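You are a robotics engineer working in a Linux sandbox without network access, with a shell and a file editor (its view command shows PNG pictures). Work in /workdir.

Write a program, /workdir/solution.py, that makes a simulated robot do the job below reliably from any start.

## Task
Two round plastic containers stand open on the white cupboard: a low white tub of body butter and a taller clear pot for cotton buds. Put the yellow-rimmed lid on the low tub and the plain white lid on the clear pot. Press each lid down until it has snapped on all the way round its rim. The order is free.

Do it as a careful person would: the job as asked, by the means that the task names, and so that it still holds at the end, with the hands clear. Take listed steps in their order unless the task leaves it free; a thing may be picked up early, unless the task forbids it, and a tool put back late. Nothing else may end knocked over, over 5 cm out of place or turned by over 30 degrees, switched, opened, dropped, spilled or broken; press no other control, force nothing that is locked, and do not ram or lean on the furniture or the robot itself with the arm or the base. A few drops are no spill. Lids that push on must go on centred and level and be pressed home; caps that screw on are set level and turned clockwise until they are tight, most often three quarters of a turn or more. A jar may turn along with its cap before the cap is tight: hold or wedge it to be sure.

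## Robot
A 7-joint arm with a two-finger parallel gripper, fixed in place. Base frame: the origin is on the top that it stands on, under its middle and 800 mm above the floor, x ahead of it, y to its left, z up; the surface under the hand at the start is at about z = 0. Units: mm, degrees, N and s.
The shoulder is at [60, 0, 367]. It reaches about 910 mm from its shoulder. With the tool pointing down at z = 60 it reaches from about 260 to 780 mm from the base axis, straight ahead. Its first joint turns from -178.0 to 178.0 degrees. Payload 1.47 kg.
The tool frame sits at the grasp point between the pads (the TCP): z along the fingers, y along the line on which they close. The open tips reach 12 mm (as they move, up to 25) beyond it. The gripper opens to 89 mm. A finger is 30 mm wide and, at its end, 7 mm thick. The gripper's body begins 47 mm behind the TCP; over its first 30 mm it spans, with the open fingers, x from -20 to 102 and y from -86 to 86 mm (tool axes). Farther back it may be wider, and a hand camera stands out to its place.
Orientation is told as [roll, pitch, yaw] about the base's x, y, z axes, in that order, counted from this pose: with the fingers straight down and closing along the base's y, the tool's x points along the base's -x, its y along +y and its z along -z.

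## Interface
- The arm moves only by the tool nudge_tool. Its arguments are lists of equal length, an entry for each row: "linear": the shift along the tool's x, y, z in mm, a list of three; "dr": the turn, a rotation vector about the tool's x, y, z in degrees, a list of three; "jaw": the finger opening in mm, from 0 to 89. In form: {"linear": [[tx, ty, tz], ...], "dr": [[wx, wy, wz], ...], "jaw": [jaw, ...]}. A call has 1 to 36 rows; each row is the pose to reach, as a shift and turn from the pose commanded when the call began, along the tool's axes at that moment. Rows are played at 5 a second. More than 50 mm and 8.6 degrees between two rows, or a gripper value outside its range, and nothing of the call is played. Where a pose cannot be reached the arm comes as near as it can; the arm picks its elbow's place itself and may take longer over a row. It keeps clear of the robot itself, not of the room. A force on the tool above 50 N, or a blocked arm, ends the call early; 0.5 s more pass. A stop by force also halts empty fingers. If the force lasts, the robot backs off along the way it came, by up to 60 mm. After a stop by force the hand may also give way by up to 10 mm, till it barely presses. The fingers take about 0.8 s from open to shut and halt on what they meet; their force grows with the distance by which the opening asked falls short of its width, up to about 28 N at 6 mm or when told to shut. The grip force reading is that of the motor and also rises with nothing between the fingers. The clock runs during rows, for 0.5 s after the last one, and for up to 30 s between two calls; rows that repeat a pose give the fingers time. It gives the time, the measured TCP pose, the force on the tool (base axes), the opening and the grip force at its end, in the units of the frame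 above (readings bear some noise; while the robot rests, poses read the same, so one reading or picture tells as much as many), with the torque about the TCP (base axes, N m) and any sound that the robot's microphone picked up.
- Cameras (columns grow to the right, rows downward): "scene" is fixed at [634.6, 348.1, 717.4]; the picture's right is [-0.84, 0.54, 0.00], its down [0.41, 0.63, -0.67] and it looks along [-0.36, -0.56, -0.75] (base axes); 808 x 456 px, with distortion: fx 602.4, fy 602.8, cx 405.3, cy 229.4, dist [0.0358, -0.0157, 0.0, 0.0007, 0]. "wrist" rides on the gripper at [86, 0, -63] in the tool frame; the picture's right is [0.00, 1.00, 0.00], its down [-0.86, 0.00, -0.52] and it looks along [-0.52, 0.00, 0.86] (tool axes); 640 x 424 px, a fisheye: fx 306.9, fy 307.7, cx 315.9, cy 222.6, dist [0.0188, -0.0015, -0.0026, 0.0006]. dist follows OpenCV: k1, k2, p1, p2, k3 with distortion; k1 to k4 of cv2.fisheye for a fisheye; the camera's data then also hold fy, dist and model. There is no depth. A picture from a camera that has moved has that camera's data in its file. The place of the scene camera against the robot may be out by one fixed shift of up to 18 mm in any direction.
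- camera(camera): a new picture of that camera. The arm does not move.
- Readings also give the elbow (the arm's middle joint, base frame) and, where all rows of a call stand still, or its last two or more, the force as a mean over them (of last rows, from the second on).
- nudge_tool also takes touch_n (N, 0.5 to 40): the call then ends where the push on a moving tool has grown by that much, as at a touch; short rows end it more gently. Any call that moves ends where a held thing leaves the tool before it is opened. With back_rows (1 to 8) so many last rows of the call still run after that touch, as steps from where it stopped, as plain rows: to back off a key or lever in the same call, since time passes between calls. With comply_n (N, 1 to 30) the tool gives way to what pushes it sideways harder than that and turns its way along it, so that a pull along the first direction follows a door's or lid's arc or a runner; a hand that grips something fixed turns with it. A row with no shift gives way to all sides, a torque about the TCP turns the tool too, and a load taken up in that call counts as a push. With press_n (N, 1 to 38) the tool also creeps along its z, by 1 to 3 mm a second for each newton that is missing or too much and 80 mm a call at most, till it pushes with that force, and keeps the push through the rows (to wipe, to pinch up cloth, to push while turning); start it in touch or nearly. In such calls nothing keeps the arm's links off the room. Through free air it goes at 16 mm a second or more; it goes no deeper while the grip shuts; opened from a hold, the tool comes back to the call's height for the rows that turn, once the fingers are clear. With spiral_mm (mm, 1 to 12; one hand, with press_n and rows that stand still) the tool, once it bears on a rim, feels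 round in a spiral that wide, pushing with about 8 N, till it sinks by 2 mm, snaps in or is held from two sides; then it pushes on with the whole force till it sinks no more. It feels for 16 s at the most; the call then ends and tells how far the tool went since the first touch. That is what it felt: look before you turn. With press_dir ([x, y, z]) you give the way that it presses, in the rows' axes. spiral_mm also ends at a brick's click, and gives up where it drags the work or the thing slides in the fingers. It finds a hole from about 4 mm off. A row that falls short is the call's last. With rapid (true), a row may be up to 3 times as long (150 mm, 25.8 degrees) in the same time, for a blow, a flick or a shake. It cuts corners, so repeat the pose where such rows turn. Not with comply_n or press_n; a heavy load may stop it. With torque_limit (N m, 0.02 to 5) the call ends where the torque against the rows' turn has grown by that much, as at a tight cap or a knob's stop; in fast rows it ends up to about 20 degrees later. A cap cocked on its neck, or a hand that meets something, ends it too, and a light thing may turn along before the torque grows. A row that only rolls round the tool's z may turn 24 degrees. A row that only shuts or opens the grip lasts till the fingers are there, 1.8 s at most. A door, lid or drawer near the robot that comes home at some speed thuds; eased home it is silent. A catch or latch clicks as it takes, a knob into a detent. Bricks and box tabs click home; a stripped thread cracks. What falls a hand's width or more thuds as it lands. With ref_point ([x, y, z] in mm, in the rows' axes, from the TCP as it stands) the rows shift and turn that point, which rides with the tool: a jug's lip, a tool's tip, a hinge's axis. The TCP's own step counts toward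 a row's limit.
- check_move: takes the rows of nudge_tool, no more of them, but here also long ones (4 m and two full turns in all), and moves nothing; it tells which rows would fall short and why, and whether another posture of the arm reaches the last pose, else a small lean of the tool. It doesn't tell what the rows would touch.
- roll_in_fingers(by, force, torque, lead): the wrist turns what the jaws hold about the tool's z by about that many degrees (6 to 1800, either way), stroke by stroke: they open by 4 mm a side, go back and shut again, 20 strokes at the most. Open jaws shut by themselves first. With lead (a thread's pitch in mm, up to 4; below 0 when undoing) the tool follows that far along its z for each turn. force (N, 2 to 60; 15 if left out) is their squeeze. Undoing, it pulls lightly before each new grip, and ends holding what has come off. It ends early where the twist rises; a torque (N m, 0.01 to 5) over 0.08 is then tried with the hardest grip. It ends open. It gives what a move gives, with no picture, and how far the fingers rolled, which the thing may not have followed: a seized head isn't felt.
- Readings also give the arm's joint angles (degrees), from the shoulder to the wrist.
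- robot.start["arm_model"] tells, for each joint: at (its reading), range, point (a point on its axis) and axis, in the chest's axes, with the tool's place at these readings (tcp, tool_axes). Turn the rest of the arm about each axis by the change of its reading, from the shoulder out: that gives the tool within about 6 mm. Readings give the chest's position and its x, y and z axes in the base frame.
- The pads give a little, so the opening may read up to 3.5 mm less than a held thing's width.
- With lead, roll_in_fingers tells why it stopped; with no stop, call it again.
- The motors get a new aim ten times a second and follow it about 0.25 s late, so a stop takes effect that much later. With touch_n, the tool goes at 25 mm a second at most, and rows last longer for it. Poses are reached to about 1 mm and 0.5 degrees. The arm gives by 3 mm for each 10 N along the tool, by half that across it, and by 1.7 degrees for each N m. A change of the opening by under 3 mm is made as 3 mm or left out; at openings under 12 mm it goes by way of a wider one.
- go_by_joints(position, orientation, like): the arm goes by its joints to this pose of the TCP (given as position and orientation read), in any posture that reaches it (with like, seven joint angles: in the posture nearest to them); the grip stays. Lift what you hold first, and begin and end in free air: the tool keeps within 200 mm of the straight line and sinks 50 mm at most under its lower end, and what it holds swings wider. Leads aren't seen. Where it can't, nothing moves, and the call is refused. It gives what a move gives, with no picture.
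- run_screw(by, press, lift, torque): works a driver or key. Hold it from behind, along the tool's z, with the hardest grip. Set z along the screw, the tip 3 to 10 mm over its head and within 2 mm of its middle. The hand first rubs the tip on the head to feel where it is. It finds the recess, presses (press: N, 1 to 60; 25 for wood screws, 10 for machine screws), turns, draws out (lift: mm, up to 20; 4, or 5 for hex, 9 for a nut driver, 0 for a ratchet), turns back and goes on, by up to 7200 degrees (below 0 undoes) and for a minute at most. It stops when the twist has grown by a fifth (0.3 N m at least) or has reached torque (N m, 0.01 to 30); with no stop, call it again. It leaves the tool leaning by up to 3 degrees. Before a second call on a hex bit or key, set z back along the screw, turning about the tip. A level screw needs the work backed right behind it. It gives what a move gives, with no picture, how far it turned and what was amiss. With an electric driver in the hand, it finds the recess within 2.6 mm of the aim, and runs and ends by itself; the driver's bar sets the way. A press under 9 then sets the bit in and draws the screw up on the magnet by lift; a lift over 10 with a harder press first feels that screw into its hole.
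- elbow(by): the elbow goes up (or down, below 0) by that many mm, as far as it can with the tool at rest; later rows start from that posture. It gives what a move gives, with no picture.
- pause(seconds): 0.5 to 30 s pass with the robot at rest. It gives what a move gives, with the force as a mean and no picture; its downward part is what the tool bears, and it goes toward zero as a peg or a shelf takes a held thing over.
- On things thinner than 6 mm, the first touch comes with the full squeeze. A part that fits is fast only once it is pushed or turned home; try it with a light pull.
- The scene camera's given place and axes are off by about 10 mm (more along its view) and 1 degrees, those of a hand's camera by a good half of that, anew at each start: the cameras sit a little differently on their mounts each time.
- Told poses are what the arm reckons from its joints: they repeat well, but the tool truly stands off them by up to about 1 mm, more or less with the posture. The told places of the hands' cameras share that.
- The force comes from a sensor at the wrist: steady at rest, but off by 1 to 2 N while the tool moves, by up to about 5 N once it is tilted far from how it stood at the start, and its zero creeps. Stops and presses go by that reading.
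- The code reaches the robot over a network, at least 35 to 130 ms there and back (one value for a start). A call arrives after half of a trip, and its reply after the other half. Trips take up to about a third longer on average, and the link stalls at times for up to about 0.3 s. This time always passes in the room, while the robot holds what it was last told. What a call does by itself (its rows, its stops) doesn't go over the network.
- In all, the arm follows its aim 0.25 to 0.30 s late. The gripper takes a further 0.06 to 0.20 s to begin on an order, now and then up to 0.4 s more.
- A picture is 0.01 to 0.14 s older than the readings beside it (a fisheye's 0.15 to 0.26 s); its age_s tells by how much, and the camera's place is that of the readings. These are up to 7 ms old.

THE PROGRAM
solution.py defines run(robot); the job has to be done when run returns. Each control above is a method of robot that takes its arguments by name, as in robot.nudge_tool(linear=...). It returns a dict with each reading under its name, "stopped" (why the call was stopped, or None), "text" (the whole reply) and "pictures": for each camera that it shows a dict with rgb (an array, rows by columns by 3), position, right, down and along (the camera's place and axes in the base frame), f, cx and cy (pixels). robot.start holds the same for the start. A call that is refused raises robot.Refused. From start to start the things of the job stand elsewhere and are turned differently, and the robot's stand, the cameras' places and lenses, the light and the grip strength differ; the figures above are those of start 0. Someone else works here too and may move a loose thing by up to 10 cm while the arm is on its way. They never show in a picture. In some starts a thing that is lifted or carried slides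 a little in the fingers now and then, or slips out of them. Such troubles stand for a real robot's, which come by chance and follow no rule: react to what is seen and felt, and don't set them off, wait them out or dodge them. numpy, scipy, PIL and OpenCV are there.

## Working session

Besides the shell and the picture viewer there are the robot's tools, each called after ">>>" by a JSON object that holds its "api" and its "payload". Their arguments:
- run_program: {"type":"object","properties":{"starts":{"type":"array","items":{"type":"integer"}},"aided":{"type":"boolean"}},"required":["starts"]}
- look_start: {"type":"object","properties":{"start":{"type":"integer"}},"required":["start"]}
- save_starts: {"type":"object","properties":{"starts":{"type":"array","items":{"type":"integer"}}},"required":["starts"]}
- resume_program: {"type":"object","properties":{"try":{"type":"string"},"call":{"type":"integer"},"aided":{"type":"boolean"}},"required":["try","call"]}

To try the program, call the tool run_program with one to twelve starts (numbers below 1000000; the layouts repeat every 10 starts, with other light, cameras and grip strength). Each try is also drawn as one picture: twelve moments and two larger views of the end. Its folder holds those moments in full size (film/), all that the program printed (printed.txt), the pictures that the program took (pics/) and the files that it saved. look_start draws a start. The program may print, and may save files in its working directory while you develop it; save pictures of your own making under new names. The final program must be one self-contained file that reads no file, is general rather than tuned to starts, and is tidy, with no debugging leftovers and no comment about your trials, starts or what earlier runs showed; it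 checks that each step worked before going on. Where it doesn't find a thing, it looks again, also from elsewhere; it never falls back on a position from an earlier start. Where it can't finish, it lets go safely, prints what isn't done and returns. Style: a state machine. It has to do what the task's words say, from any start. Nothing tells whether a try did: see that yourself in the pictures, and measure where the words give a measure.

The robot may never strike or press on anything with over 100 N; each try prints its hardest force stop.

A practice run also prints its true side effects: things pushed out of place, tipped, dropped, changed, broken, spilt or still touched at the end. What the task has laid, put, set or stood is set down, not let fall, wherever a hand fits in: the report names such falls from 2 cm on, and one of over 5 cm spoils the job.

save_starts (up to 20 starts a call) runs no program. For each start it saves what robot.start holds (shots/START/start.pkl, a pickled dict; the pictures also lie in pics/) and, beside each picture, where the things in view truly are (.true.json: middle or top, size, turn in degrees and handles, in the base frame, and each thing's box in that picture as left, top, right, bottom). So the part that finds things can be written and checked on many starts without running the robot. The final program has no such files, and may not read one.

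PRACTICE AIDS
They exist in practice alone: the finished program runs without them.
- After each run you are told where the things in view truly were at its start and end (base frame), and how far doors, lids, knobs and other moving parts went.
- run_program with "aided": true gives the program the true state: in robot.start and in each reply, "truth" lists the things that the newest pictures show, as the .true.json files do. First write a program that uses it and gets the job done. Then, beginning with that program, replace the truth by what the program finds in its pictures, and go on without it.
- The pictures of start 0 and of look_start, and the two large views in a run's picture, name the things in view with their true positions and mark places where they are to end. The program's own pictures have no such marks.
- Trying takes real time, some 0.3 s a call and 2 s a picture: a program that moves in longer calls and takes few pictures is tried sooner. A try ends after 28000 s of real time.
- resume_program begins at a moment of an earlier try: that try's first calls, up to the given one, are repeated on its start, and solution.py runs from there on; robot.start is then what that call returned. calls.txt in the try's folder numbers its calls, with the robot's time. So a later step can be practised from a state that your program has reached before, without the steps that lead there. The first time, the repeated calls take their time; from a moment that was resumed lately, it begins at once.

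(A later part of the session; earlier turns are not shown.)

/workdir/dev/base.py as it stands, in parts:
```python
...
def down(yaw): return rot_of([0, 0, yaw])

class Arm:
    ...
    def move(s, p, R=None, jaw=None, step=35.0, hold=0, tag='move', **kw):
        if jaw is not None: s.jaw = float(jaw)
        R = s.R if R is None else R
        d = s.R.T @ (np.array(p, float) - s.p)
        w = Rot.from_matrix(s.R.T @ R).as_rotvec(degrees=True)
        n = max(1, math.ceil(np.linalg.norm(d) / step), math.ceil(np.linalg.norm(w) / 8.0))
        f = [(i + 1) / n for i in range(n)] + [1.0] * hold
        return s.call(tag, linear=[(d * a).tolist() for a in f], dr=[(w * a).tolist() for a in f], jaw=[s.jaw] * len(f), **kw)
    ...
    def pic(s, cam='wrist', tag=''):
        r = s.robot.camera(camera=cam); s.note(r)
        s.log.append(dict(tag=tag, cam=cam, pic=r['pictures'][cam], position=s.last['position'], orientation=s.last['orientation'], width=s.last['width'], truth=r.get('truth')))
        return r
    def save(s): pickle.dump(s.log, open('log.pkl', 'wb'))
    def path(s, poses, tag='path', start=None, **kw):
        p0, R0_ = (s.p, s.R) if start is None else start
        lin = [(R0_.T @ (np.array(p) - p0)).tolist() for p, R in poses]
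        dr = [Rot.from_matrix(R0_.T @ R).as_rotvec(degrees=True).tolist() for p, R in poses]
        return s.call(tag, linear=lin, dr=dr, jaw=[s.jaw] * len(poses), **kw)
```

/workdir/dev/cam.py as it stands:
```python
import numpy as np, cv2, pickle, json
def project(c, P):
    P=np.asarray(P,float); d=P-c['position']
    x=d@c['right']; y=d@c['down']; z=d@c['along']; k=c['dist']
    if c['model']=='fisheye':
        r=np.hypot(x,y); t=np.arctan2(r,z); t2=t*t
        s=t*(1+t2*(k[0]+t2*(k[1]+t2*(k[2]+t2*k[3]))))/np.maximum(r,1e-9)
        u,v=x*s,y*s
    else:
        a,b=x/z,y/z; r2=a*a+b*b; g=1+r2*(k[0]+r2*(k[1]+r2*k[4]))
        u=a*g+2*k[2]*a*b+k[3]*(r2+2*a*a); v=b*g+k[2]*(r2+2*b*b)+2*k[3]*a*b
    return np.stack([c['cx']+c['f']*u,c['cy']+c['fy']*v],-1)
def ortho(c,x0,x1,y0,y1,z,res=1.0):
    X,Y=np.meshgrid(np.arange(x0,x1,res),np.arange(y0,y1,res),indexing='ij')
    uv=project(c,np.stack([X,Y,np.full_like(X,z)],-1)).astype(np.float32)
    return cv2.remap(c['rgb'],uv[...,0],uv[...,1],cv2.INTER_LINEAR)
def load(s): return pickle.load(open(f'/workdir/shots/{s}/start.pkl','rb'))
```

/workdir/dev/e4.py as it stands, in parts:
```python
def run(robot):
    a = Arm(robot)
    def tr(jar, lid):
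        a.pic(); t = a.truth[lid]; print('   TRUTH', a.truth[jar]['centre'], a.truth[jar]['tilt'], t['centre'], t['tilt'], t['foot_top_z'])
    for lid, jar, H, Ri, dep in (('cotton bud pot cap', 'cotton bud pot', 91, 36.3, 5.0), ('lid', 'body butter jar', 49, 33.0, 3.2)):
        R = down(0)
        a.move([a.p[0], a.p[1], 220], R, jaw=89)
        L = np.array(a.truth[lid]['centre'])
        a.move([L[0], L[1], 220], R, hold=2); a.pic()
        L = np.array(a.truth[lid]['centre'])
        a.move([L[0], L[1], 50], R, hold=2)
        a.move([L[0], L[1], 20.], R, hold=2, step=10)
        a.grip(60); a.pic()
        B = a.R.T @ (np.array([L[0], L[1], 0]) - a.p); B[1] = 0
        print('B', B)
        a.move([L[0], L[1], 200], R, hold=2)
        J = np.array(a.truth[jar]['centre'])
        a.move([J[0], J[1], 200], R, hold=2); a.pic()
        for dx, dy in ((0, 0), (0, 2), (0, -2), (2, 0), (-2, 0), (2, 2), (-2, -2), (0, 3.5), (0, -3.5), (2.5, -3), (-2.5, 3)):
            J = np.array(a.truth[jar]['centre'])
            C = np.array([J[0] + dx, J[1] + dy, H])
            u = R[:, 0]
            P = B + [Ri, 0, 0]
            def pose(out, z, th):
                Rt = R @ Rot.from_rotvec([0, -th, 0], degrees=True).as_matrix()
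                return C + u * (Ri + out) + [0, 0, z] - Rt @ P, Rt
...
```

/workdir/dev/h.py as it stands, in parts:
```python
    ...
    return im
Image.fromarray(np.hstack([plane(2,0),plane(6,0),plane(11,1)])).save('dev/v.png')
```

View /workdir/runs/005_start4/film.png

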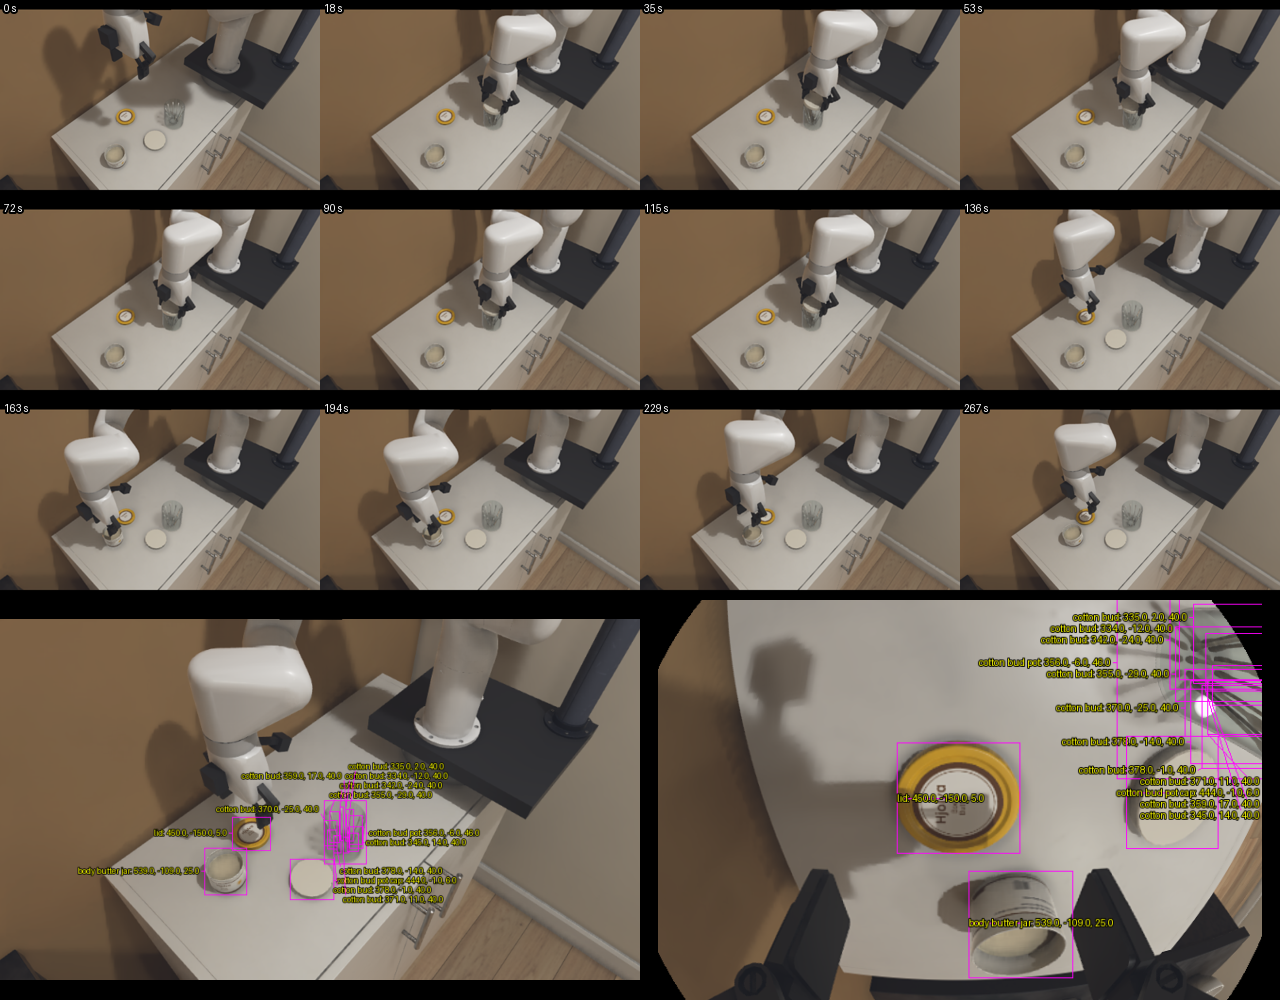

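```bash
cd /workdir; grep -m2 blocked runs/005_start4/printed.txt | cut -c150-900; python3 - <<'E'
import pickle
for s in range(20):
    d=pickle.load(open(f'shots/{s}/start.pkl','rb'))
    print(s,d['position'],d['joint angles'],d['elbow'], d['pictures']['wrist']['dist'], d['pictures']['wrist']['cx'], d['chest position'])
E
python3 - <<'E'
s=open('/workdir/dev/e4.py').read()
s=s.replace("""            J = np.array(a.truth[jar]['centre'])
            C =""","""            J = np.array(a.truth[jar]['centre'])
            C =""")
s=s.replace("('cotton bud pot cap', 'cotton bud pot', 91, 36.3, 5.0), ('lid', 'body butter jar', 49, 33.0, 3.2)","('cotton bud pot cap', 'cotton bud pot', 91, 36.3, 5.0), ('lid', 'body butter jar', 49, 33.0, 3.2)")
open('/workdir/dev/e4.py','w').write(s)
E
cat dev/base.py dev/e4.py > solution.py
```

```text
was blocked (forearm on something  {'the forearm leant on something, up to 49 N': '', 'hardest press of base, trunk or arm so far': '32 N', 'stops so far': 1, 'stopped in row 6': 'the arm was blocked (forearm on something outside); the commanded pose is now the measured one'}
was blocked (forearm on something  {'the forearm leant on something, up to 57 N': '', 'hardest press of base, trunk or arm so far': '52 N', 'stops so far': 2, 'stopped in row 5': 'the arm was blocked (forearm on something outside); the commanded pose is now the measured one'}
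0 [382.0, -16.1, 377.6] [-74.7, -56.2, 48.6, 133.6, 38.5, 90.8, 138.0] [39.1, 227.0, 558.9] [ 0.0188 -0.0015 -0.0026  0.0006] 315.9 [-0.2, -0.0, 367.0]
1 [429.9, 304.5, 371.6] [33.0, 0.3, 6.5, 109.2, 0.0, 70.4, -140.5] [101.9, 34.0, 660.0] [ 0.0188 -0.0015 -0.0026  0.0006] 315.9 [-0.1, -0.2, 367.0]
2 [545.5, -62.3, 277.9] [27.1, 8.1, -35.7, 117.2, 5.7, 56.3, 168.5] [148.1, 10.9, 650.9] [ 0.0188 -0.0015 -0.0026  0.0006] 315.9 [-0.2, -0.0, 367.0]
3 [279.1, -157.5, 285.1] [-49.9, -40.1, 13.3, 157.5, 9.6, 62.2, 135.9] [-27.1, 121.9, 624.0] [ 0.0188 -0.0015 -0.0026  0.0006] 315.9 [-0.1, -0.0, 366.8]
4 [457.9, -68.8, 315.3] [-98.0, -53.3, 68.9, 127.4, 49.0, 82.4, 130.4] [140.1, 215.0, 557.2] [ 0.0188 -0.0015 -0.0026  0.0006] 315.9 [0.1, 0.1, 367.1]
5 [250.3, 326.8, 343.8] [51.4, -18.4, 7.5, 132.7, 2.6, 65.6, -122.5] [28.0, -28.9, 660.9] [ 0.0188 -0.0015 -0.0026  0.0006] 315.9 [-0.1, 0.0, 366.9]
6 [462.2, -23.0, 268.5] [86.9, 56.8, -105.5, 131.6, 55.3, 78.7, 134.1] [124.2, 234.0, 539.1] [ 0.0188 -0.0015 -0.0026  0.0006] 315.9 [-0.1, 0.1, 367.0]
7 [442.9, -135.6, 282.0] [-107.4, -50.9, 73.5, 130.5, 50.1, 76.0, 121.3] [173.0, 193.0, 562.8] [ 0.0188 -0.0015 -0.0026  0.0006] 315.9 [0.0, 0.1, 366.9]
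8 [387.6, 58.4, 374.0] [60.0, -38.5, -38.9, 134.7, -23.5, 78.2, -146.9] [13.0, -147.0, 622.0] [ 0.0188 -0.0015 -0.0026  0.0006] 315.9 [-0.2, 0.0, 367.0]
9 [356.4, -165.0, 348.4] [-59.8, -29.7, 26.2, 138.2, 13.5, 69.6, 138.5] [27.9, 102.1, 645.0] [ 0.0188 -0.0015 -0.0026  0.0006] 315.9 [-0.2, -0.1, 367.0]
10 [477.5, 239.4, 278.4] [9.2, 5.5, 21.2, 119.2, -2.5, 55.7, -148.3] [133.0, 31.0, 654.0] [ 0.0188 -0.0015 -0.0026  0.0006] 315.9 [-0.1, 0.0, 367.0]
11 [417.5, 199.7, 314.3] [58.0, -11.9, -27.3, 130.4, -6.2, 60.4, -145.6] [72.9, -25.0, 663.1] [ 0.0188 -0.0015 -0.0026  0.0006] 315.9 [-0.1, -0.0, 367.0]
12 [433.3, 291.6, 317.1] [30.7, 1.4, 7.4, 116.9, -0.2, 61.7, -141.8] [108.1, 35.9, 659.1] [ 0.0188 -0.0015 -0.0026  0.0006] 315.9 [0.1, 0.3, 367.0]
13 [273.2, -167.7, 374.0] [-47.4, -42.2, 6.9, 144.5, 4.8, 77.5, 136.8] [-42.2, 120.9, 618.9] [ 0.0188 -0.0015 -0.0026  0.0006] 315.9 [0.0, -0.1, 367.0]
14 [351.2, -173.5, 286.2] [-58.3, -25.5, 25.9, 146.2, 13.0, 57.6, 138.3] [36.1, 83.2, 651.9] [ 0.0188 -0.0015 -0.0026  0.0006] 315.9 [-0.1, -0.2, 367.1]
15 [80.2, 469.0, 350.0] [81.8, -0.8, 5.7, 114.1, 0.1, 66.8, -92.6] [62.0, 47.9, 661.0] [ 0.0188 -0.0015 -0.0026  0.0006] 315.9 [-0.1, -0.0, 366.9]
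16 [664.4, 27.6, 278.0] [-21.8, 32.2, 32.1, 86.0, -18.0, 67.0, -166.6] [250.1, -46.0, 591.1] [ 0.0188 -0.0015 -0.0026  0.0006] 315.9 [0.1, -0.0, 366.9]
17 [351.1, -173.2, 304.7] [-59.2, -27.2, 26.0, 144.1, 13.2, 61.2, 137.7] [33.1, 91.1, 648.9] [ 0.0188 -0.0015 -0.0026  0.0006] 315.9 [0.2, 0.0, 367.1]
18 [408.6, 217.1, 359.2] [51.0, -13.0, -17.5, 124.6, -4.2, 67.9, -144.5] [61.1, -22.8, 663.9] [ 0.0188 -0.0015 -0.0026  0.0006] 315.9 [0.1, 0.1, 367.1]
19 [264.2, -181.5, 320.3] [-49.2, -40.6, 6.6, 152.4, 4.6, 68.0, 134.1] [-34.0, 118.0, 623.0] [ 0.0188 -0.0015 -0.0026  0.0006] 315.9 [-0.1, 0.2, 366.9]
```

>>> {"api": "run_program", "payload": {"starts": [0], "aided": true}}

```text
start 0: the program ran to its end; ended at 245 s after 206 calls; force stops 0; side effects: cotton bud pot tipped; cotton bud tipped; cotton bud tipped; cotton bud tipped; cotton bud tipped; cotton bud tipped; picture: runs/006_start0/film.png
truly, at the start (base frame, mm): body butter jar middle [288.0, -161.0, 25.0], turned 89.0 degrees; cotton bud pot middle [579.0, -121.0, 46.0], turned -78.0 degrees; cotton bud pot cap middle [400.0, 0.0, 6.0], turned -180.0 degrees; cotton bud middle [562.0, -106.0, 40.0], turned -132.0 degrees; cotton bud middle [556.0, -119.0, 40.0], turned -96.0 degrees; lid middle [400.0, -150.0, 5.0], turned -180.0 degrees; cotton bud middle [574.0, -99.0, 40.0], turned -168.0 degrees; cotton bud middle [559.0, -133.0, 40.0], turned -60.0 degrees; cotton bud middle [588.0, -100.0, 40.0], turned 156.0 degrees; cotton bud middle [570.0, -142.0, 40.0], turned -24.0 degrees; cotton bud middle [599.0, -109.0, 40.0], turned 120.0 degrees; cotton bud middle [584.0, -143.0, 40.0], turned 12.0 degrees; cotton bud middle [602.0, -123.0, 40.0], turned 84.0 degrees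; cotton bud middle [596.0, -136.0, 40.0], turned 48.0 degrees
truly, at the end (base frame, mm): body butter jar middle [338.0, -162.0, 25.0], turned 91.0 degrees; lid middle [407.0, -151.0, 5.0], turned -172.0 degrees; cotton bud pot cap middle [400.0, -1.0, 6.0], turned -180.0 degrees
truly, parts that move: left cupboard door turns from 0 (shut) to 108 (open) degrees: 0 at the start, 0 to 0 on the way, 0 at the end; oil warmer switch turns from -12 (shut) to 12 (open) degrees: -12 at the start, -12 to -12 on the way, -12 at the end; straightener jaw turns from 0 (shut) to 8 (open) degrees: 8 at the start, 8 to 8 on the way, 8 at the end
ommanded pose now lies on the row's line, as far along as the tool got"}
   TRUTH [340.0, -163.0, 25.0] 0 [341.0, -164.0, 49.0] 0 [45.0, 54.0]
RESULT lid 2.5 -3 depth 4.200287836304824
back          | t 229.4 [339.7, -162.8, 84.9] [-0.2, -0.3, 0.2] F [0.3, -0.4, -0.3] T [0.06, 0.05, 0.0] w 72.0 27.9   {}
   TRUTH [340.0, -163.0, 25.0] 0 [341.0, -163.0, 69.0] 0 [64.0, 74.0]
above -2.5 3  | t 230.9 [328.2, -160.3, 80.2] [0.3, -8.8, 0.0] F [-0.39, -0.64, 0.1] T [0.14, -0.05, 0.02] w 72.0 28.2   {}
hook          | t 233.7 [336.9, -160.3, 70.3] [-0.4, -9.0, 0.2] F [0.3, -0.7, 0.0] T [0.1, 0.05, 0.03] w 72.0 27.8   {}
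   TRUTH [343.0, -163.0, 25.0] 0 [340.0, -160.0, 55.0] 9 [45.0, 66.0]
level         | t 235.6 [339.1, -160.2, 69.9] [0.1, -4.4, -0.1] F [-0.5, -1.0, 1.9] T [0.07, 0.03, -0.01] w 72.0 28.2 STOP stopped in row 6: the force on the tool changed by as much a {'stopped in row 6': "the force on the tool changed by as much as was asked; the commanded pose now lies on the row's line, as far along as the tool got"}
down          | t 236.5 [338.3, -159.7, 69.7] [-0.1, -3.7, 0.0] F [-0.5, -0.2, 1.0] T [0.03, 0.0, -0.01] w 72.0 27.8 STOP stopped in row 2: the force on the tool changed by as much a {'stopped in row 2': "the force on the tool changed by as much as was asked; the commanded pose now lies on the row's line, as far along as the tool got"}
   TRUTH [344.0, -162.0, 25.0] 0 [340.0, -160.0, 54.0] 3 [47.0, 61.0]
RESULT lid -2.5 3 depth -0.5997121636951732
back          | t 237.8 [336.7, -159.6, 90.1] [0.2, -3.4, 0.0] F [0.1, -0.5, 0.0] T [0.07, 0.03, 0.0] w 72.0 28.0   {}
   TRUTH [344.0, -162.0, 25.0] 0 [339.0, -159.0, 74.0] 3 [68.0, 81.0]
move          | t 239.7 [400.0, -150.5, 199.3] [-0.1, 0.0, -0.4] F [-0.2, -0.25, -0.23] T [0.09, 0.0, 0.01] w 72.0 28.1   {}
move          | t 241.7 [398.7, -150.4, 42.3] [0.1, -0.1, -0.1] F [-3.7, -0.04, 7.65] T [0.07, -0.03, 0.01] w 72.0 28.1   {}
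move          | t 242.7 [399.1, -150.0, 41.9] [0.1, 0.0, 0.0] F [0.2, -0.5, -0.4] T [0.08, 0.03, 0.01] w 72.0 27.4 STOP stopped in row 2: the force on the tool changed by as much a {'stopped in row 2': "the force on the tool changed by as much as was asked; the commanded pose now lies on the row's line, as far along as the tool got"}
grip          | t 243.7 [400.6, -149.7, 41.7] [0.1, 0.0, 0.0] F [-0.04, -0.57, -0.36] T [0.07, 0.0, 0.01] w 88.8 0.0   {}
back          | t 244.7 [400.0, -149.8, 101.8] [0.1, -0.1, 0.0] F [-0.1, -0.4, -0.2] T [0.08, 0.0, -0.01] w 88.8 0.1   {}
```

```bash
cd /workdir; sed -e "s/STOP stopped in row.*got\"/STOP/" -e "s/'size.*'tilt'/tilt/" runs/006_start0/printed.txt | grep -vE '^(back|above|move|grip|down)' | cut -c1-130 | sed 's/ T \[.*STOP/ STOP/; s/ T \[.*//' | awk '/^RESULT/{print; skip=1; next} skip&&/TRUTH/{skip=0; next} {print}'
```

```text
B [ 0.06788442  0.         19.59942127]
hook          | t  16.9 [578.3, -120.5, 110.6] [-0.1, -9.1, 0.2] F [-0.2, 0.0, 0.1]
   TRUTH [582.0, -121.0, 46.0] 0 [581.0, -121.0, 97.0] 9 [85.0, 109.0]
level         | t  19.2 [584.0, -120.7, 106.2] [0.3, 0.2, -0.1] F [0.0, 0.0, 0.2]
   TRUTH [585.0, -121.0, 46.0] 0 [585.0, -122.0, 89.0] 0 [83.0, 95.0]
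RESULT cotton bud pot cap 0 0 depth 7.599421272680644
hook          | t  26.9 [584.5, -118.6, 111.1] [-0.1, -9.0, 0.0] F [-0.5, -0.1, 0.1]
   TRUTH [588.0, -119.0, 46.0] 0 [587.0, -119.0, 97.0] 9 [86.0, 109.0]
level         | t  29.1 [590.2, -119.3, 105.7] [0.0, 0.0, 0.2] F [0.3, 0.6, 0.4]
   TRUTH [591.0, -120.0, 46.0] 0 [591.0, -120.0, 89.0] 0 [83.0, 95.0]
RESULT cotton bud pot cap 0 2 depth 7.599421272680644
hook          | t  35.8 [584.5, -122.2, 112.2] [0.3, -9.0, 0.0] F [-0.6, 0.3, 2.8] STOP}
   TRUTH [592.0, -120.0, 46.0] 0 [587.0, -123.0, 98.0] 9 [86.0, 110.0]
level         | t  37.5 [590.5, -122.8, 110.9] [0.2, -6.0, 0.2] F [-0.4, 0.0, 2.5] STOP}
   TRUTH [597.0, -122.0, 46.0] 0 [592.0, -123.0, 97.0] 6 [87.0, 107.0]
RESULT cotton bud pot cap 0 -2 depth -0.4005787273193562
hook          | t  44.2 [598.9, -122.0, 111.0] [0.1, -9.1, -0.2] F [0.0, -0.1, -0.1]
   TRUTH [602.0, -122.0, 46.0] 0 [601.0, -122.0, 97.0] 9 [85.0, 109.0]
level         | t  46.5 [604.1, -122.1, 106.0] [-0.2, 0.3, 0.1] F [0.0, 0.1, 0.1]
   TRUTH [604.0, -122.0, 46.0] 0 [604.0, -123.0, 89.0] 0 [83.0, 95.0]
RESULT cotton bud pot cap 2 0 depth 7.599421272680644
hook          | t  54.0 [601.4, -122.3, 111.0] [0.0, -9.2, -0.3] F [-0.3, 0.0, -0.1]
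   TRUTH [605.0, -123.0, 46.0] 0 [604.0, -123.0, 97.0] 9 [85.0, 109.0]
level         | t  56.3 [605.9, -122.3, 106.2] [0.2, 0.1, 0.0] F [-0.2, 0.0, -0.3]
   TRUTH [606.0, -122.0, 46.0] 0 [607.0, -123.0, 89.0] 0 [83.0, 95.0]
RESULT cotton bud pot cap -2 0 depth 7.599421272680644
hook          | t  63.9 [607.6, -119.6, 111.2] [0.0, -8.6, 0.2] F [-0.5, -0.2, 0.3]
   TRUTH [610.0, -120.0, 46.0] 0 [610.0, -120.0, 97.0] 9 [86.0, 109.0]
level         | t  66.1 [612.5, -120.4, 105.5] [0.1, -0.2, -0.3] F [-0.3, 0.1, 0.1]
   TRUTH [613.0, -121.0, 46.0] 0 [613.0, -121.0, 89.0] 0 [82.0, 95.0]
RESULT cotton bud pot cap 2 2 depth 7.4994212726806495
hook          | t  73.6 [611.1, -123.0, 111.3] [-0.1, -8.9, -0.2] F [-0.4, -0.1, 0.6]
   TRUTH [616.0, -123.0, 46.0] 0 [613.0, -124.0, 97.0] 9 [86.0, 109.0]
level         | t  75.7 [613.6, -123.5, 110.3] [0.3, -3.1, 0.2] F [-0.3, -0.6, 2.3] STOP}
   TRUTH [616.0, -124.0, 46.0] 0 [614.0, -124.0, 96.0] 2 [89.0, 104.0]
RESULT cotton bud pot cap -2 -2 depth 0.09942127268064382
hook          | t  82.4 [616.0, -120.0, 112.2] [-0.3, -9.3, 0.3] F [-0.8, -0.5, 2.5]
   TRUTH [620.0, -122.0, 46.0] 4 [618.0, -121.0, 98.0] 9 [86.0, 110.0]
level         | t  84.7 [620.2, -120.6, 104.0] [-0.1, 0.2, -0.1] F [-0.1, -0.3, 0.0]
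   TRUTH [620.0, -121.0, 46.0] 0 [621.0, -121.0, 89.0] 0 [83.0, 95.0]
RESULT cotton bud pot cap 0 3.5 depth 7.599421272680644
hook          | t  91.6 [614.7, -124.9, 112.1] [0.2, -9.2, 0.0] F [-0.8, -0.4, 2.4] STOP}
   TRUTH [623.0, -123.0, 46.0] 0 [617.0, -125.0, 98.0] 9 [86.0, 110.0]
level         | t  92.7 [615.6, -124.4, 110.0] [-0.2, -8.3, 0.0] F [-0.4, -0.2, 0.0] STOP}
   TRUTH [622.0, -125.0, 46.0] 0 [619.0, -125.0, 95.0] 8 [84.0, 107.0]
RESULT cotton bud pot cap 0 -3.5 depth 1.399421272680641
hook          | t  99.0 [616.1, -128.1, 113.2] [0.3, -8.9, -0.1] F [-0.1, -0.4, 0.2] STOP}
   TRUTH [623.0, -126.0, 46.0] 0 [619.0, -129.0, 100.0] 9 [88.0, 112.0]
level         | t 100.5 [624.6, -128.2, 112.3] [0.2, -7.1, 0.0] F [0.0, -0.2, 0.8] STOP}
   TRUTH [739.0, -132.0, -750.0] 171 [626.0, -128.0, 92.0] 7 [81.0, 103.0]
RESULT cotton bud pot cap 2.5 -3 depth 4.799421272680647
hook          | t 108.7 [736.0, -129.2, 111.2] [0.1, -9.2, -0.1] F [-0.3, -0.8, 0.0]
   TRUTH [739.0, -132.0, -750.0] 171 [739.0, -130.0, 97.0] 9 [85.0, 109.0]
level         | t 111.1 [740.8, -129.1, 105.7] [0.1, 0.2, -0.2] F [-0.2, -0.5, 0.0]
   TRUTH [739.0, -132.0, -750.0] 171 [742.0, -129.0, 85.0] 0 [79.0, 92.0]
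RESULT cotton bud pot cap -2.5 3 depth 11.099421272680644
B [-0.46491814  0.         20.10028784]
hook          | t 143.1 [286.9, -161.9, 71.3] [0.2, -9.0, -0.2] F [-0.1, -0.4, -0.5]
   TRUTH [290.0, -161.0, 25.0] 0 [290.0, -162.0, 56.0] 9 [46.0, 67.0]
level         | t 145.4 [292.0, -161.1, 65.6] [-0.3, -0.2, -0.1] F [-0.2, -0.5, 0.1]
   TRUTH [293.0, -160.0, 25.0] 0 [293.0, -160.0, 50.0] 0 [45.0, 55.0]
RESULT lid 0 0 depth 4.200287836304824
hook          | t 152.2 [293.0, -158.5, 70.4] [0.3, -9.1, 0.1] F [-0.5, -0.6, 0.1]
   TRUTH [297.0, -159.0, 25.0] 0 [296.0, -158.0, 56.0] 9 [45.0, 66.0]
level         | t 154.5 [296.5, -158.3, 66.4] [0.0, -0.2, -0.3] F [0.2, -0.1, -0.3]
   TRUTH [297.0, -157.0, 25.0] 0 [298.0, -158.0, 49.0] 0 [45.0, 54.0]
RESULT lid 0 2 depth 4.10028783630483
hook          | t 161.6 [296.3, -158.4, 70.5] [0.0, -8.8, -0.1] F [-0.2, -0.5, 0.1]
   TRUTH [299.0, -158.0, 25.0] 0 [299.0, -158.0, 56.0] 9 [45.0, 66.0]
level         | t 163.9 [301.1, -159.0, 66.1] [-0.3, -0.2, 0.3] F [-0.4, 0.1, -0.3]
   TRUTH [303.0, -159.0, 25.0] 0 [303.0, -159.0, 50.0] 0 [45.0, 54.0]
RESULT lid 0 -2 depth 4.10028783630483
hook          | t 170.9 [304.9, -159.3, 71.2] [0.0, -8.9, 0.0] F [0.0, 0.0, -0.1]
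   TRUTH [308.0, -159.0, 25.0] 0 [308.0, -159.0, 56.0] 9 [46.0, 66.0]
level         | t 173.2 [308.1, -159.1, 65.5] [0.1, -0.3, -0.1] F [0.2, -0.2, -0.3]
   TRUTH [309.0, -159.0, 25.0] 0 [310.0, -158.0, 49.0] 0 [44.0, 54.0]
RESULT lid 2 0 depth 4.400287836304827
hook          | t 179.9 [305.9, -159.3, 70.4] [0.0, -9.1, -0.1] F [-0.1, -0.2, -0.2]
   TRUTH [309.0, -159.0, 25.0] 0 [309.0, -159.0, 55.0] 9 [45.0, 66.0]
level         | t 182.2 [310.9, -159.1, 66.6] [0.1, -0.2, -0.2] F [-0.2, -0.3, -0.7]
   TRUTH [312.0, -159.0, 25.0] 0 [312.0, -159.0, 50.0] 0 [45.0, 54.0]
RESULT lid -2 0 depth 4.000287836304835
hook          | t 189.2 [312.4, -156.7, 70.6] [0.1, -8.9, 0.2] F [0.0, -0.3, -0.5]
   TRUTH [315.0, -157.0, 25.0] 0 [315.0, -157.0, 56.0] 9 [45.0, 66.0]
level         | t 191.5 [318.3, -157.7, 65.7] [0.0, 0.1, 0.0] F [-0.1, 0.0, -0.4]
   TRUTH [319.0, -157.0, 25.0] 0 [319.0, -157.0, 50.0] 0 [45.0, 55.0]
RESULT lid 2 2 depth 4.000287836304835
hook          | t 198.4 [316.2, -159.3, 70.3] [0.2, -9.1, -0.4] F [0.0, 0.6, -0.1]
   TRUTH [321.0, -158.0, 25.0] 0 [319.0, -159.0, 55.0] 9 [45.0, 66.0]
level         | t 200.3 [318.3, -158.7, 69.0] [-0.2, -4.2, 0.1] F [0.1, -0.9, 1.3] STOP}
   TRUTH [322.0, -158.0, 25.0] 0 [320.0, -159.0, 53.0] 3 [46.0, 60.0]
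RESULT lid -2 -2 depth 0.6002878363048296
hook          | t 206.9 [320.9, -154.3, 70.7] [0.3, -9.2, -0.3] F [0.0, -0.9, -0.3]
   TRUTH [327.0, -156.0, 25.0] 0 [324.0, -154.0, 56.0] 9 [45.0, 66.0]
level         | t 208.4 [323.0, -154.9, 69.5] [-0.4, -6.2, 0.1] F [0.3, -0.6, -0.1] STOP}
   TRUTH [328.0, -156.0, 25.0] 0 [325.0, -155.0, 53.0] 6 [45.0, 62.0]
RESULT lid 0 3.5 depth 0.5002878363048353
hook          | t 215.1 [327.1, -159.2, 70.7] [-0.1, -9.0, 0.2] F [-0.3, -0.1, 0.0]
   TRUTH [330.0, -158.0, 25.0] 0 [330.0, -159.0, 56.0] 9 [45.0, 66.0]
level         | t 217.4 [332.4, -160.2, 66.4] [-0.2, -0.5, -0.2] F [0.2, -0.1, -0.1]
   TRUTH [333.0, -160.0, 25.0] 0 [334.0, -160.0, 49.0] 0 [45.0, 54.0]
RESULT lid 0 -3.5 depth 4.10028783630483
hook          | t 224.5 [334.9, -162.9, 70.8] [0.0, -9.0, -0.1] F [-0.6, -0.1, 0.3]
   TRUTH [338.0, -162.0, 25.0] 0 [338.0, -163.0, 56.0] 9 [45.0, 66.0]
level         | t 226.8 [339.6, -163.5, 66.1] [-0.2, -0.3, 0.3] F [0.4, 0.0, -0.2]
   TRUTH [340.0, -163.0, 25.0] 0 [341.0, -164.0, 49.0] 0 [45.0, 54.0]
RESULT lid 2.5 -3 depth 4.200287836304824
hook          | t 233.7 [336.9, -160.3, 70.3] [-0.4, -9.0, 0.2] F [0.3, -0.7, 0.0]
   TRUTH [343.0, -163.0, 25.0] 0 [340.0, -160.0, 55.0] 9 [45.0, 66.0]
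level         | t 235.6 [339.1, -160.2, 69.9] [0.1, -4.4, -0.1] F [-0.5, -1.0, 1.9] STOP}
   TRUTH [344.0, -162.0, 25.0] 0 [340.0, -160.0, 54.0] 3 [47.0, 61.0]
RESULT lid -2.5 3 depth -0.5997121636951732
```

```bash
cd /workdir; cat > dev/o2.py <<'E'
import sys; sys.path.insert(0,'dev')
from cam import *
from PIL import Image
ims=[]
for s,dx in ((8,0),(10,0),(12,0),(19,0),(13,50),(7,50)):
    c=load(s)['pictures']['scene']
    X,Z=np.meshgrid(np.arange(0,900,1.5),np.arange(700,-50,-1.5))
    uv=project(c,np.stack([X+dx,np.full_like(X,-295),Z],-1)).astype(np.float32)
    im=cv2.remap(c['rgb'],uv[...,0],uv[...,1],cv2.INTER_LINEAR)
    for x in range(0,900,100): cv2.line(im,(int(x/1.5),0),(int(x/1.5),600),(0,255,0),1); cv2.putText(im,str(x),(int(x/1.5),490),0,0.4,(255,0,0),1)
    for z in range(0,700,100): cv2.line(im,(0,int((700-z)/1.5)),(600,int((700-z)/1.5)),(0,255,0),1); cv2.putText(im,str(z),(0,int((700-z)/1.5)),0,0.4,(255,0,0),1)
    cv2.putText(im,f"{s} {c['position']}",(5,20),0,0.6,(255,0,0),2)
    ims.append(im)
Image.fromarray(np.vstack([np.hstack(ims[:3]),np.hstack(ims[3:])])).save('dev/v.png')
E
python3 dev/o2.py
```

```text
(no output)
```

View /workdir/dev/v.png

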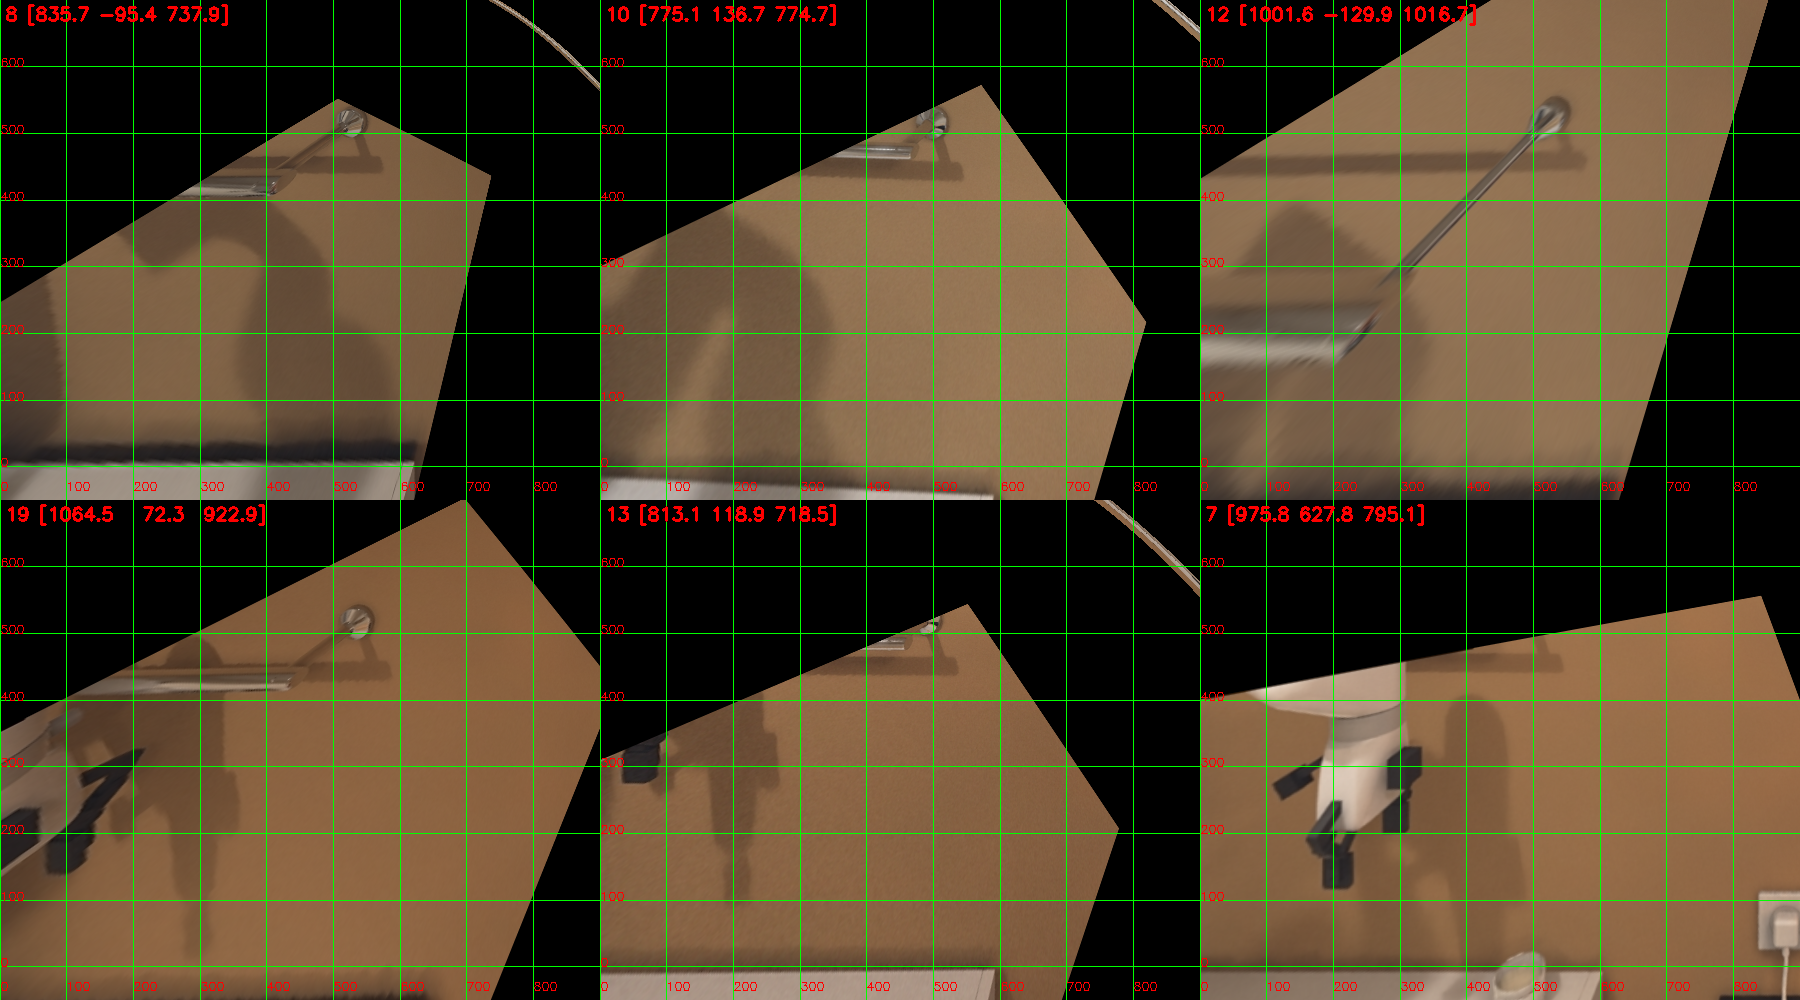

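```bash
cd /workdir; cat > dev/e5.py <<'E'
def run(robot):
    a = Arm(robot)
    def j(): print('      J', a.last['joint angles'], a.last['elbow'])
    a.move([450, -30, 300], down(0)); j()
    r = robot.go_by_joints(position=[450, -30, 300], orientation=[0, 0, -120], like=[-4, 0, 0, 125, 0, 55, -64]); a.last = r; print(r['text']); j()
    a.pic(); a.pic('scene')
    for yaw in (240, 270, 300, 270, 180, 120, 180, 270):
        a.move([450, -30, 250], down(yaw), hold=2); j(); a.pic()
    a.move([450, -150, 200], down(270), hold=2); j(); a.pic(); a.pic('scene')
    a.move([450, -150, 40], down(270), hold=2); j(); a.pic(); a.pic('scene')
    a.move([450, -150, 200], down(270), hold=2); j()
    # wall by touch, fingers leaning towards it
    Rl = down(270) @ Rot.from_rotvec([0, -40, 0], degrees=True).as_matrix()
    a.move([450, -220, 120], Rl, jaw=0, hold=2); j()
    a.move([450, -290, 120], Rl, step=2.5, touch_n=2, tag='wall'); j(); a.pic('scene')
    print('tip', [a.p + a.R @ np.array([x, 0, 24.5]) for x in (-15, 15)])
    a.move([450, -200, 160], Rl); 
    a.move([450, -180, 180], down(270), jaw=72); j()
    a.move([585, -200, 160], down(270), hold=2); j(); a.pic(); a.pic('scene')
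    a.move([585, -226, 160], down(270), step=2.5, touch_n=2); j(); a.pic(); a.pic('scene')
    a.move([585, -226, 90], down(270), step=2.5, touch_n=2); j(); a.pic(); a.pic('scene')
    a.move([585, -260, 90], down(270), step=1.5, touch_n=2); j(); a.pic(); a.pic('scene')
    a.move([585, -200, 160], down(270), hold=2); j()
    a.move([612, 69, 200], down(270), hold=2); j(); a.pic(); a.pic('scene')
    a.move([612, 69, 130], down(270), hold=2); j(); a.pic(); a.pic('scene')
    a.move([612, 69, 200], down(270), hold=2); j()
    a.move([290, -160, 150], down(270), hold=2); j(); a.pic('scene')
    a.move([290, -160, 60], down(270), hold=2); j(); a.pic('scene')
    a.move([290, -160, 150], down(200), hold=2); j(); a.pic('scene')
    a.move([290, 60, 150], down(200), hold=2); j(); a.pic('scene')
    a.move([450, 0, 150], down(270), hold=2); j(); a.pic('scene')
    a.save()
E
cat dev/base.py dev/e5.py > solution.py
```

```text
(no output)
```

>>> {"api": "run_program", "payload": {"starts": [7], "aided": true}}

```text
start 7: the program ran to its end; ended at 79 s after 62 calls; force stops 0; side effects: none; picture: runs/007_start7/film.png
truly, at the start (base frame, mm): body butter jar middle [585.0, -226.0, 25.0], turned -44.0 degrees; cotton bud pot middle [612.0, 69.0, 46.0], turned 24.0 degrees; lid middle [450.0, -150.0, 5.0], turned 180.0 degrees; cotton bud pot cap middle [450.0, 0.0, 6.0], turned 180.0 degrees; cotton bud middle [601.0, 49.0, 40.0], turned -30.0 degrees; cotton bud middle [591.0, 59.0, 40.0], turned -66.0 degrees; cotton bud middle [614.0, 46.0, 40.0], turned 6.0 degrees; cotton bud middle [590.0, 74.0, 40.0], turned -102.0 degrees; cotton bud middle [627.0, 52.0, 40.0], turned 42.0 degrees; cotton bud middle [597.0, 86.0, 40.0], turned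 -138.0 degrees; cotton bud middle [634.0, 64.0, 40.0], turned 78.0 degrees; cotton bud middle [610.0, 92.0, 40.0], turned -174.0 degrees; cotton bud middle [633.0, 78.0, 40.0], turned 114.0 degrees; cotton bud middle [624.0, 89.0, 40.0], turned 150.0 degrees
truly, at the end (base frame, mm): body butter jar middle [585.0, -226.0, 25.0], turned -44.0 degrees; cotton bud pot middle [612.0, 69.0, 46.0], turned 24.0 degrees; cotton bud pot cap middle [450.0, 0.0, 6.0], turned 180.0 degrees; cotton bud middle [591.0, 59.0, 40.0], turned -66.0 degrees; cotton bud middle [590.0, 74.0, 40.0], turned -102.0 degrees; cotton bud middle [601.0, 49.0, 40.0], turned -30.0 degrees; cotton bud middle [597.0, 86.0, 40.0], turned -138.0 degrees; cotton bud middle [614.0, 46.0, 40.0], turned 6.0 degrees; lid middle [450.0, -150.0, 5.0], turned 180.0 degrees; cotton bud middle [610.0, 92.0, 40.0], turned -174.0 degrees; cotton bud middle [627.0, 52.0, 40.0], turned 42.0 degrees; cotton bud middle [624.0, 89.0, 40.0], turned 150.0 degrees; cotton bud middle [634.0, 64.0, 40.0], turned 78.0 degrees; cotton bud middle [633.0, 78.0, 40.0], turned 114.0 degrees
truly, parts that move: oil warmer switch turns from -12 (shut) to 12 (open) degrees: -12 at the start, -12 to -12 on the way, -12 at the end
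9, -75.1, 555.0]
move          | t  59.3 [583.4, -201.3, 158.3] [-0.5, -0.1, -90.3] F [-0.14, 0.43, 0.0] T [-0.03, 0.01, -0.01] w 72.4 0.0   {'the forearm leant on something, up to 18 N': '', 'hardest press of base, trunk or arm so far': '56 N', 'stops so far': 1}
      J [-11.9, 30.2, -10.0, 105.6, 6.7, 45.3, -115.1] [246.0, -48.9, 594.0]
move          | t  61.8 [612.0, 69.5, 201.3] [0.4, 0.2, -90.0] F [0.23, 0.27, -0.4] T [0.0, 0.04, 0.0] w 72.4 0.0   {'hardest press of base, trunk or arm so far': '56 N', 'stops so far': 1}
      J [11.8, 24.4, -5.2, 106.5, 3.0, 48.8, -84.8] [226.2, 30.0, 612.0]
move          | t  63.6 [611.2, 68.7, 129.9] [-0.2, 0.1, -90.1] F [0.42, 0.28, -0.43] T [-0.03, 0.05, 0.0] w 72.4 0.1   {'hardest press of base, trunk or arm so far': '56 N', 'stops so far': 1}
      J [10.9, 32.0, -4.2, 107.8, 3.6, 40.5, -85.3] [256.8, 34.2, 587.9]
move          | t  65.3 [612.3, 69.2, 200.2] [-0.1, 0.1, -90.1] F [0.11, 0.22, 0.17] T [-0.02, 0.05, -0.01] w 72.4 0.1   {'hardest press of base, trunk or arm so far': '56 N', 'stops so far': 1}
      J [10.9, 24.9, -4.2, 105.8, 2.5, 49.6, -84.5] [228.1, 28.0, 611.0]
move          | t  68.7 [291.0, -160.9, 150.0] [0.2, -0.2, -89.9] F [-0.29, -0.25, 0.0] T [0.02, 0.02, 0.0] w 72.4 0.0   {'hardest press of base, trunk or arm so far': '56 N', 'stops so far': 1}
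      J [-14.1, -15.7, -24.1, 166.7, -13.7, 28.1, -115.4] [23.0, -13.0, 662.0]
move          | t  70.3 [289.8, -160.7, 59.8] [-0.1, 0.1, -89.8] F [0.36, -0.11, -0.51] T [-0.01, 0.04, -0.01] w 72.4 0.1   {'hardest press of base, trunk or arm so far': '56 N', 'stops so far': 1}
      J [-16.2, 11.9, -10.9, 164.3, 29.3, 4.7, -146.4] [163.9, -41.0, 643.0]
move          | t  73.2 [289.8, -159.9, 150.1] [0.5, -0.1, -159.8] F [0.14, 0.09, -0.07] T [-0.01, 0.08, 0.0] w 72.4 0.1   {'hardest press of base, trunk or arm so far': '56 N', 'stops so far': 1}
      J [-6.9, -17.2, -32.4, 166.7, -19.8, 29.0, -40.9] [13.0, -23.1, 659.7]
move          | t  75.6 [291.0, 60.3, 151.6] [-0.3, 0.0, -160.3] F [0.12, 0.71, -0.03] T [0.02, 0.02, 0.0] w 72.4 0.1   {'hardest press of base, trunk or arm so far': '56 N', 'stops so far': 1}
      J [18.1, -25.3, -5.0, 174.8, -3.7, 30.5, -2.9] [-12.8, -29.0, 654.1]
move          | t  78.5 [450.1, -0.2, 150.0] [0.1, -0.1, -89.9] F [0.28, -0.02, -0.23] T [-0.01, 0.0, -0.01] w 72.4 0.0   {'hardest press of base, trunk or arm so far': '56 N', 'stops so far': 1}
      J [21.8, 4.9, -21.3, 145.5, 3.4, 29.8, -92.5] [136.1, 9.9, 655.0]
```

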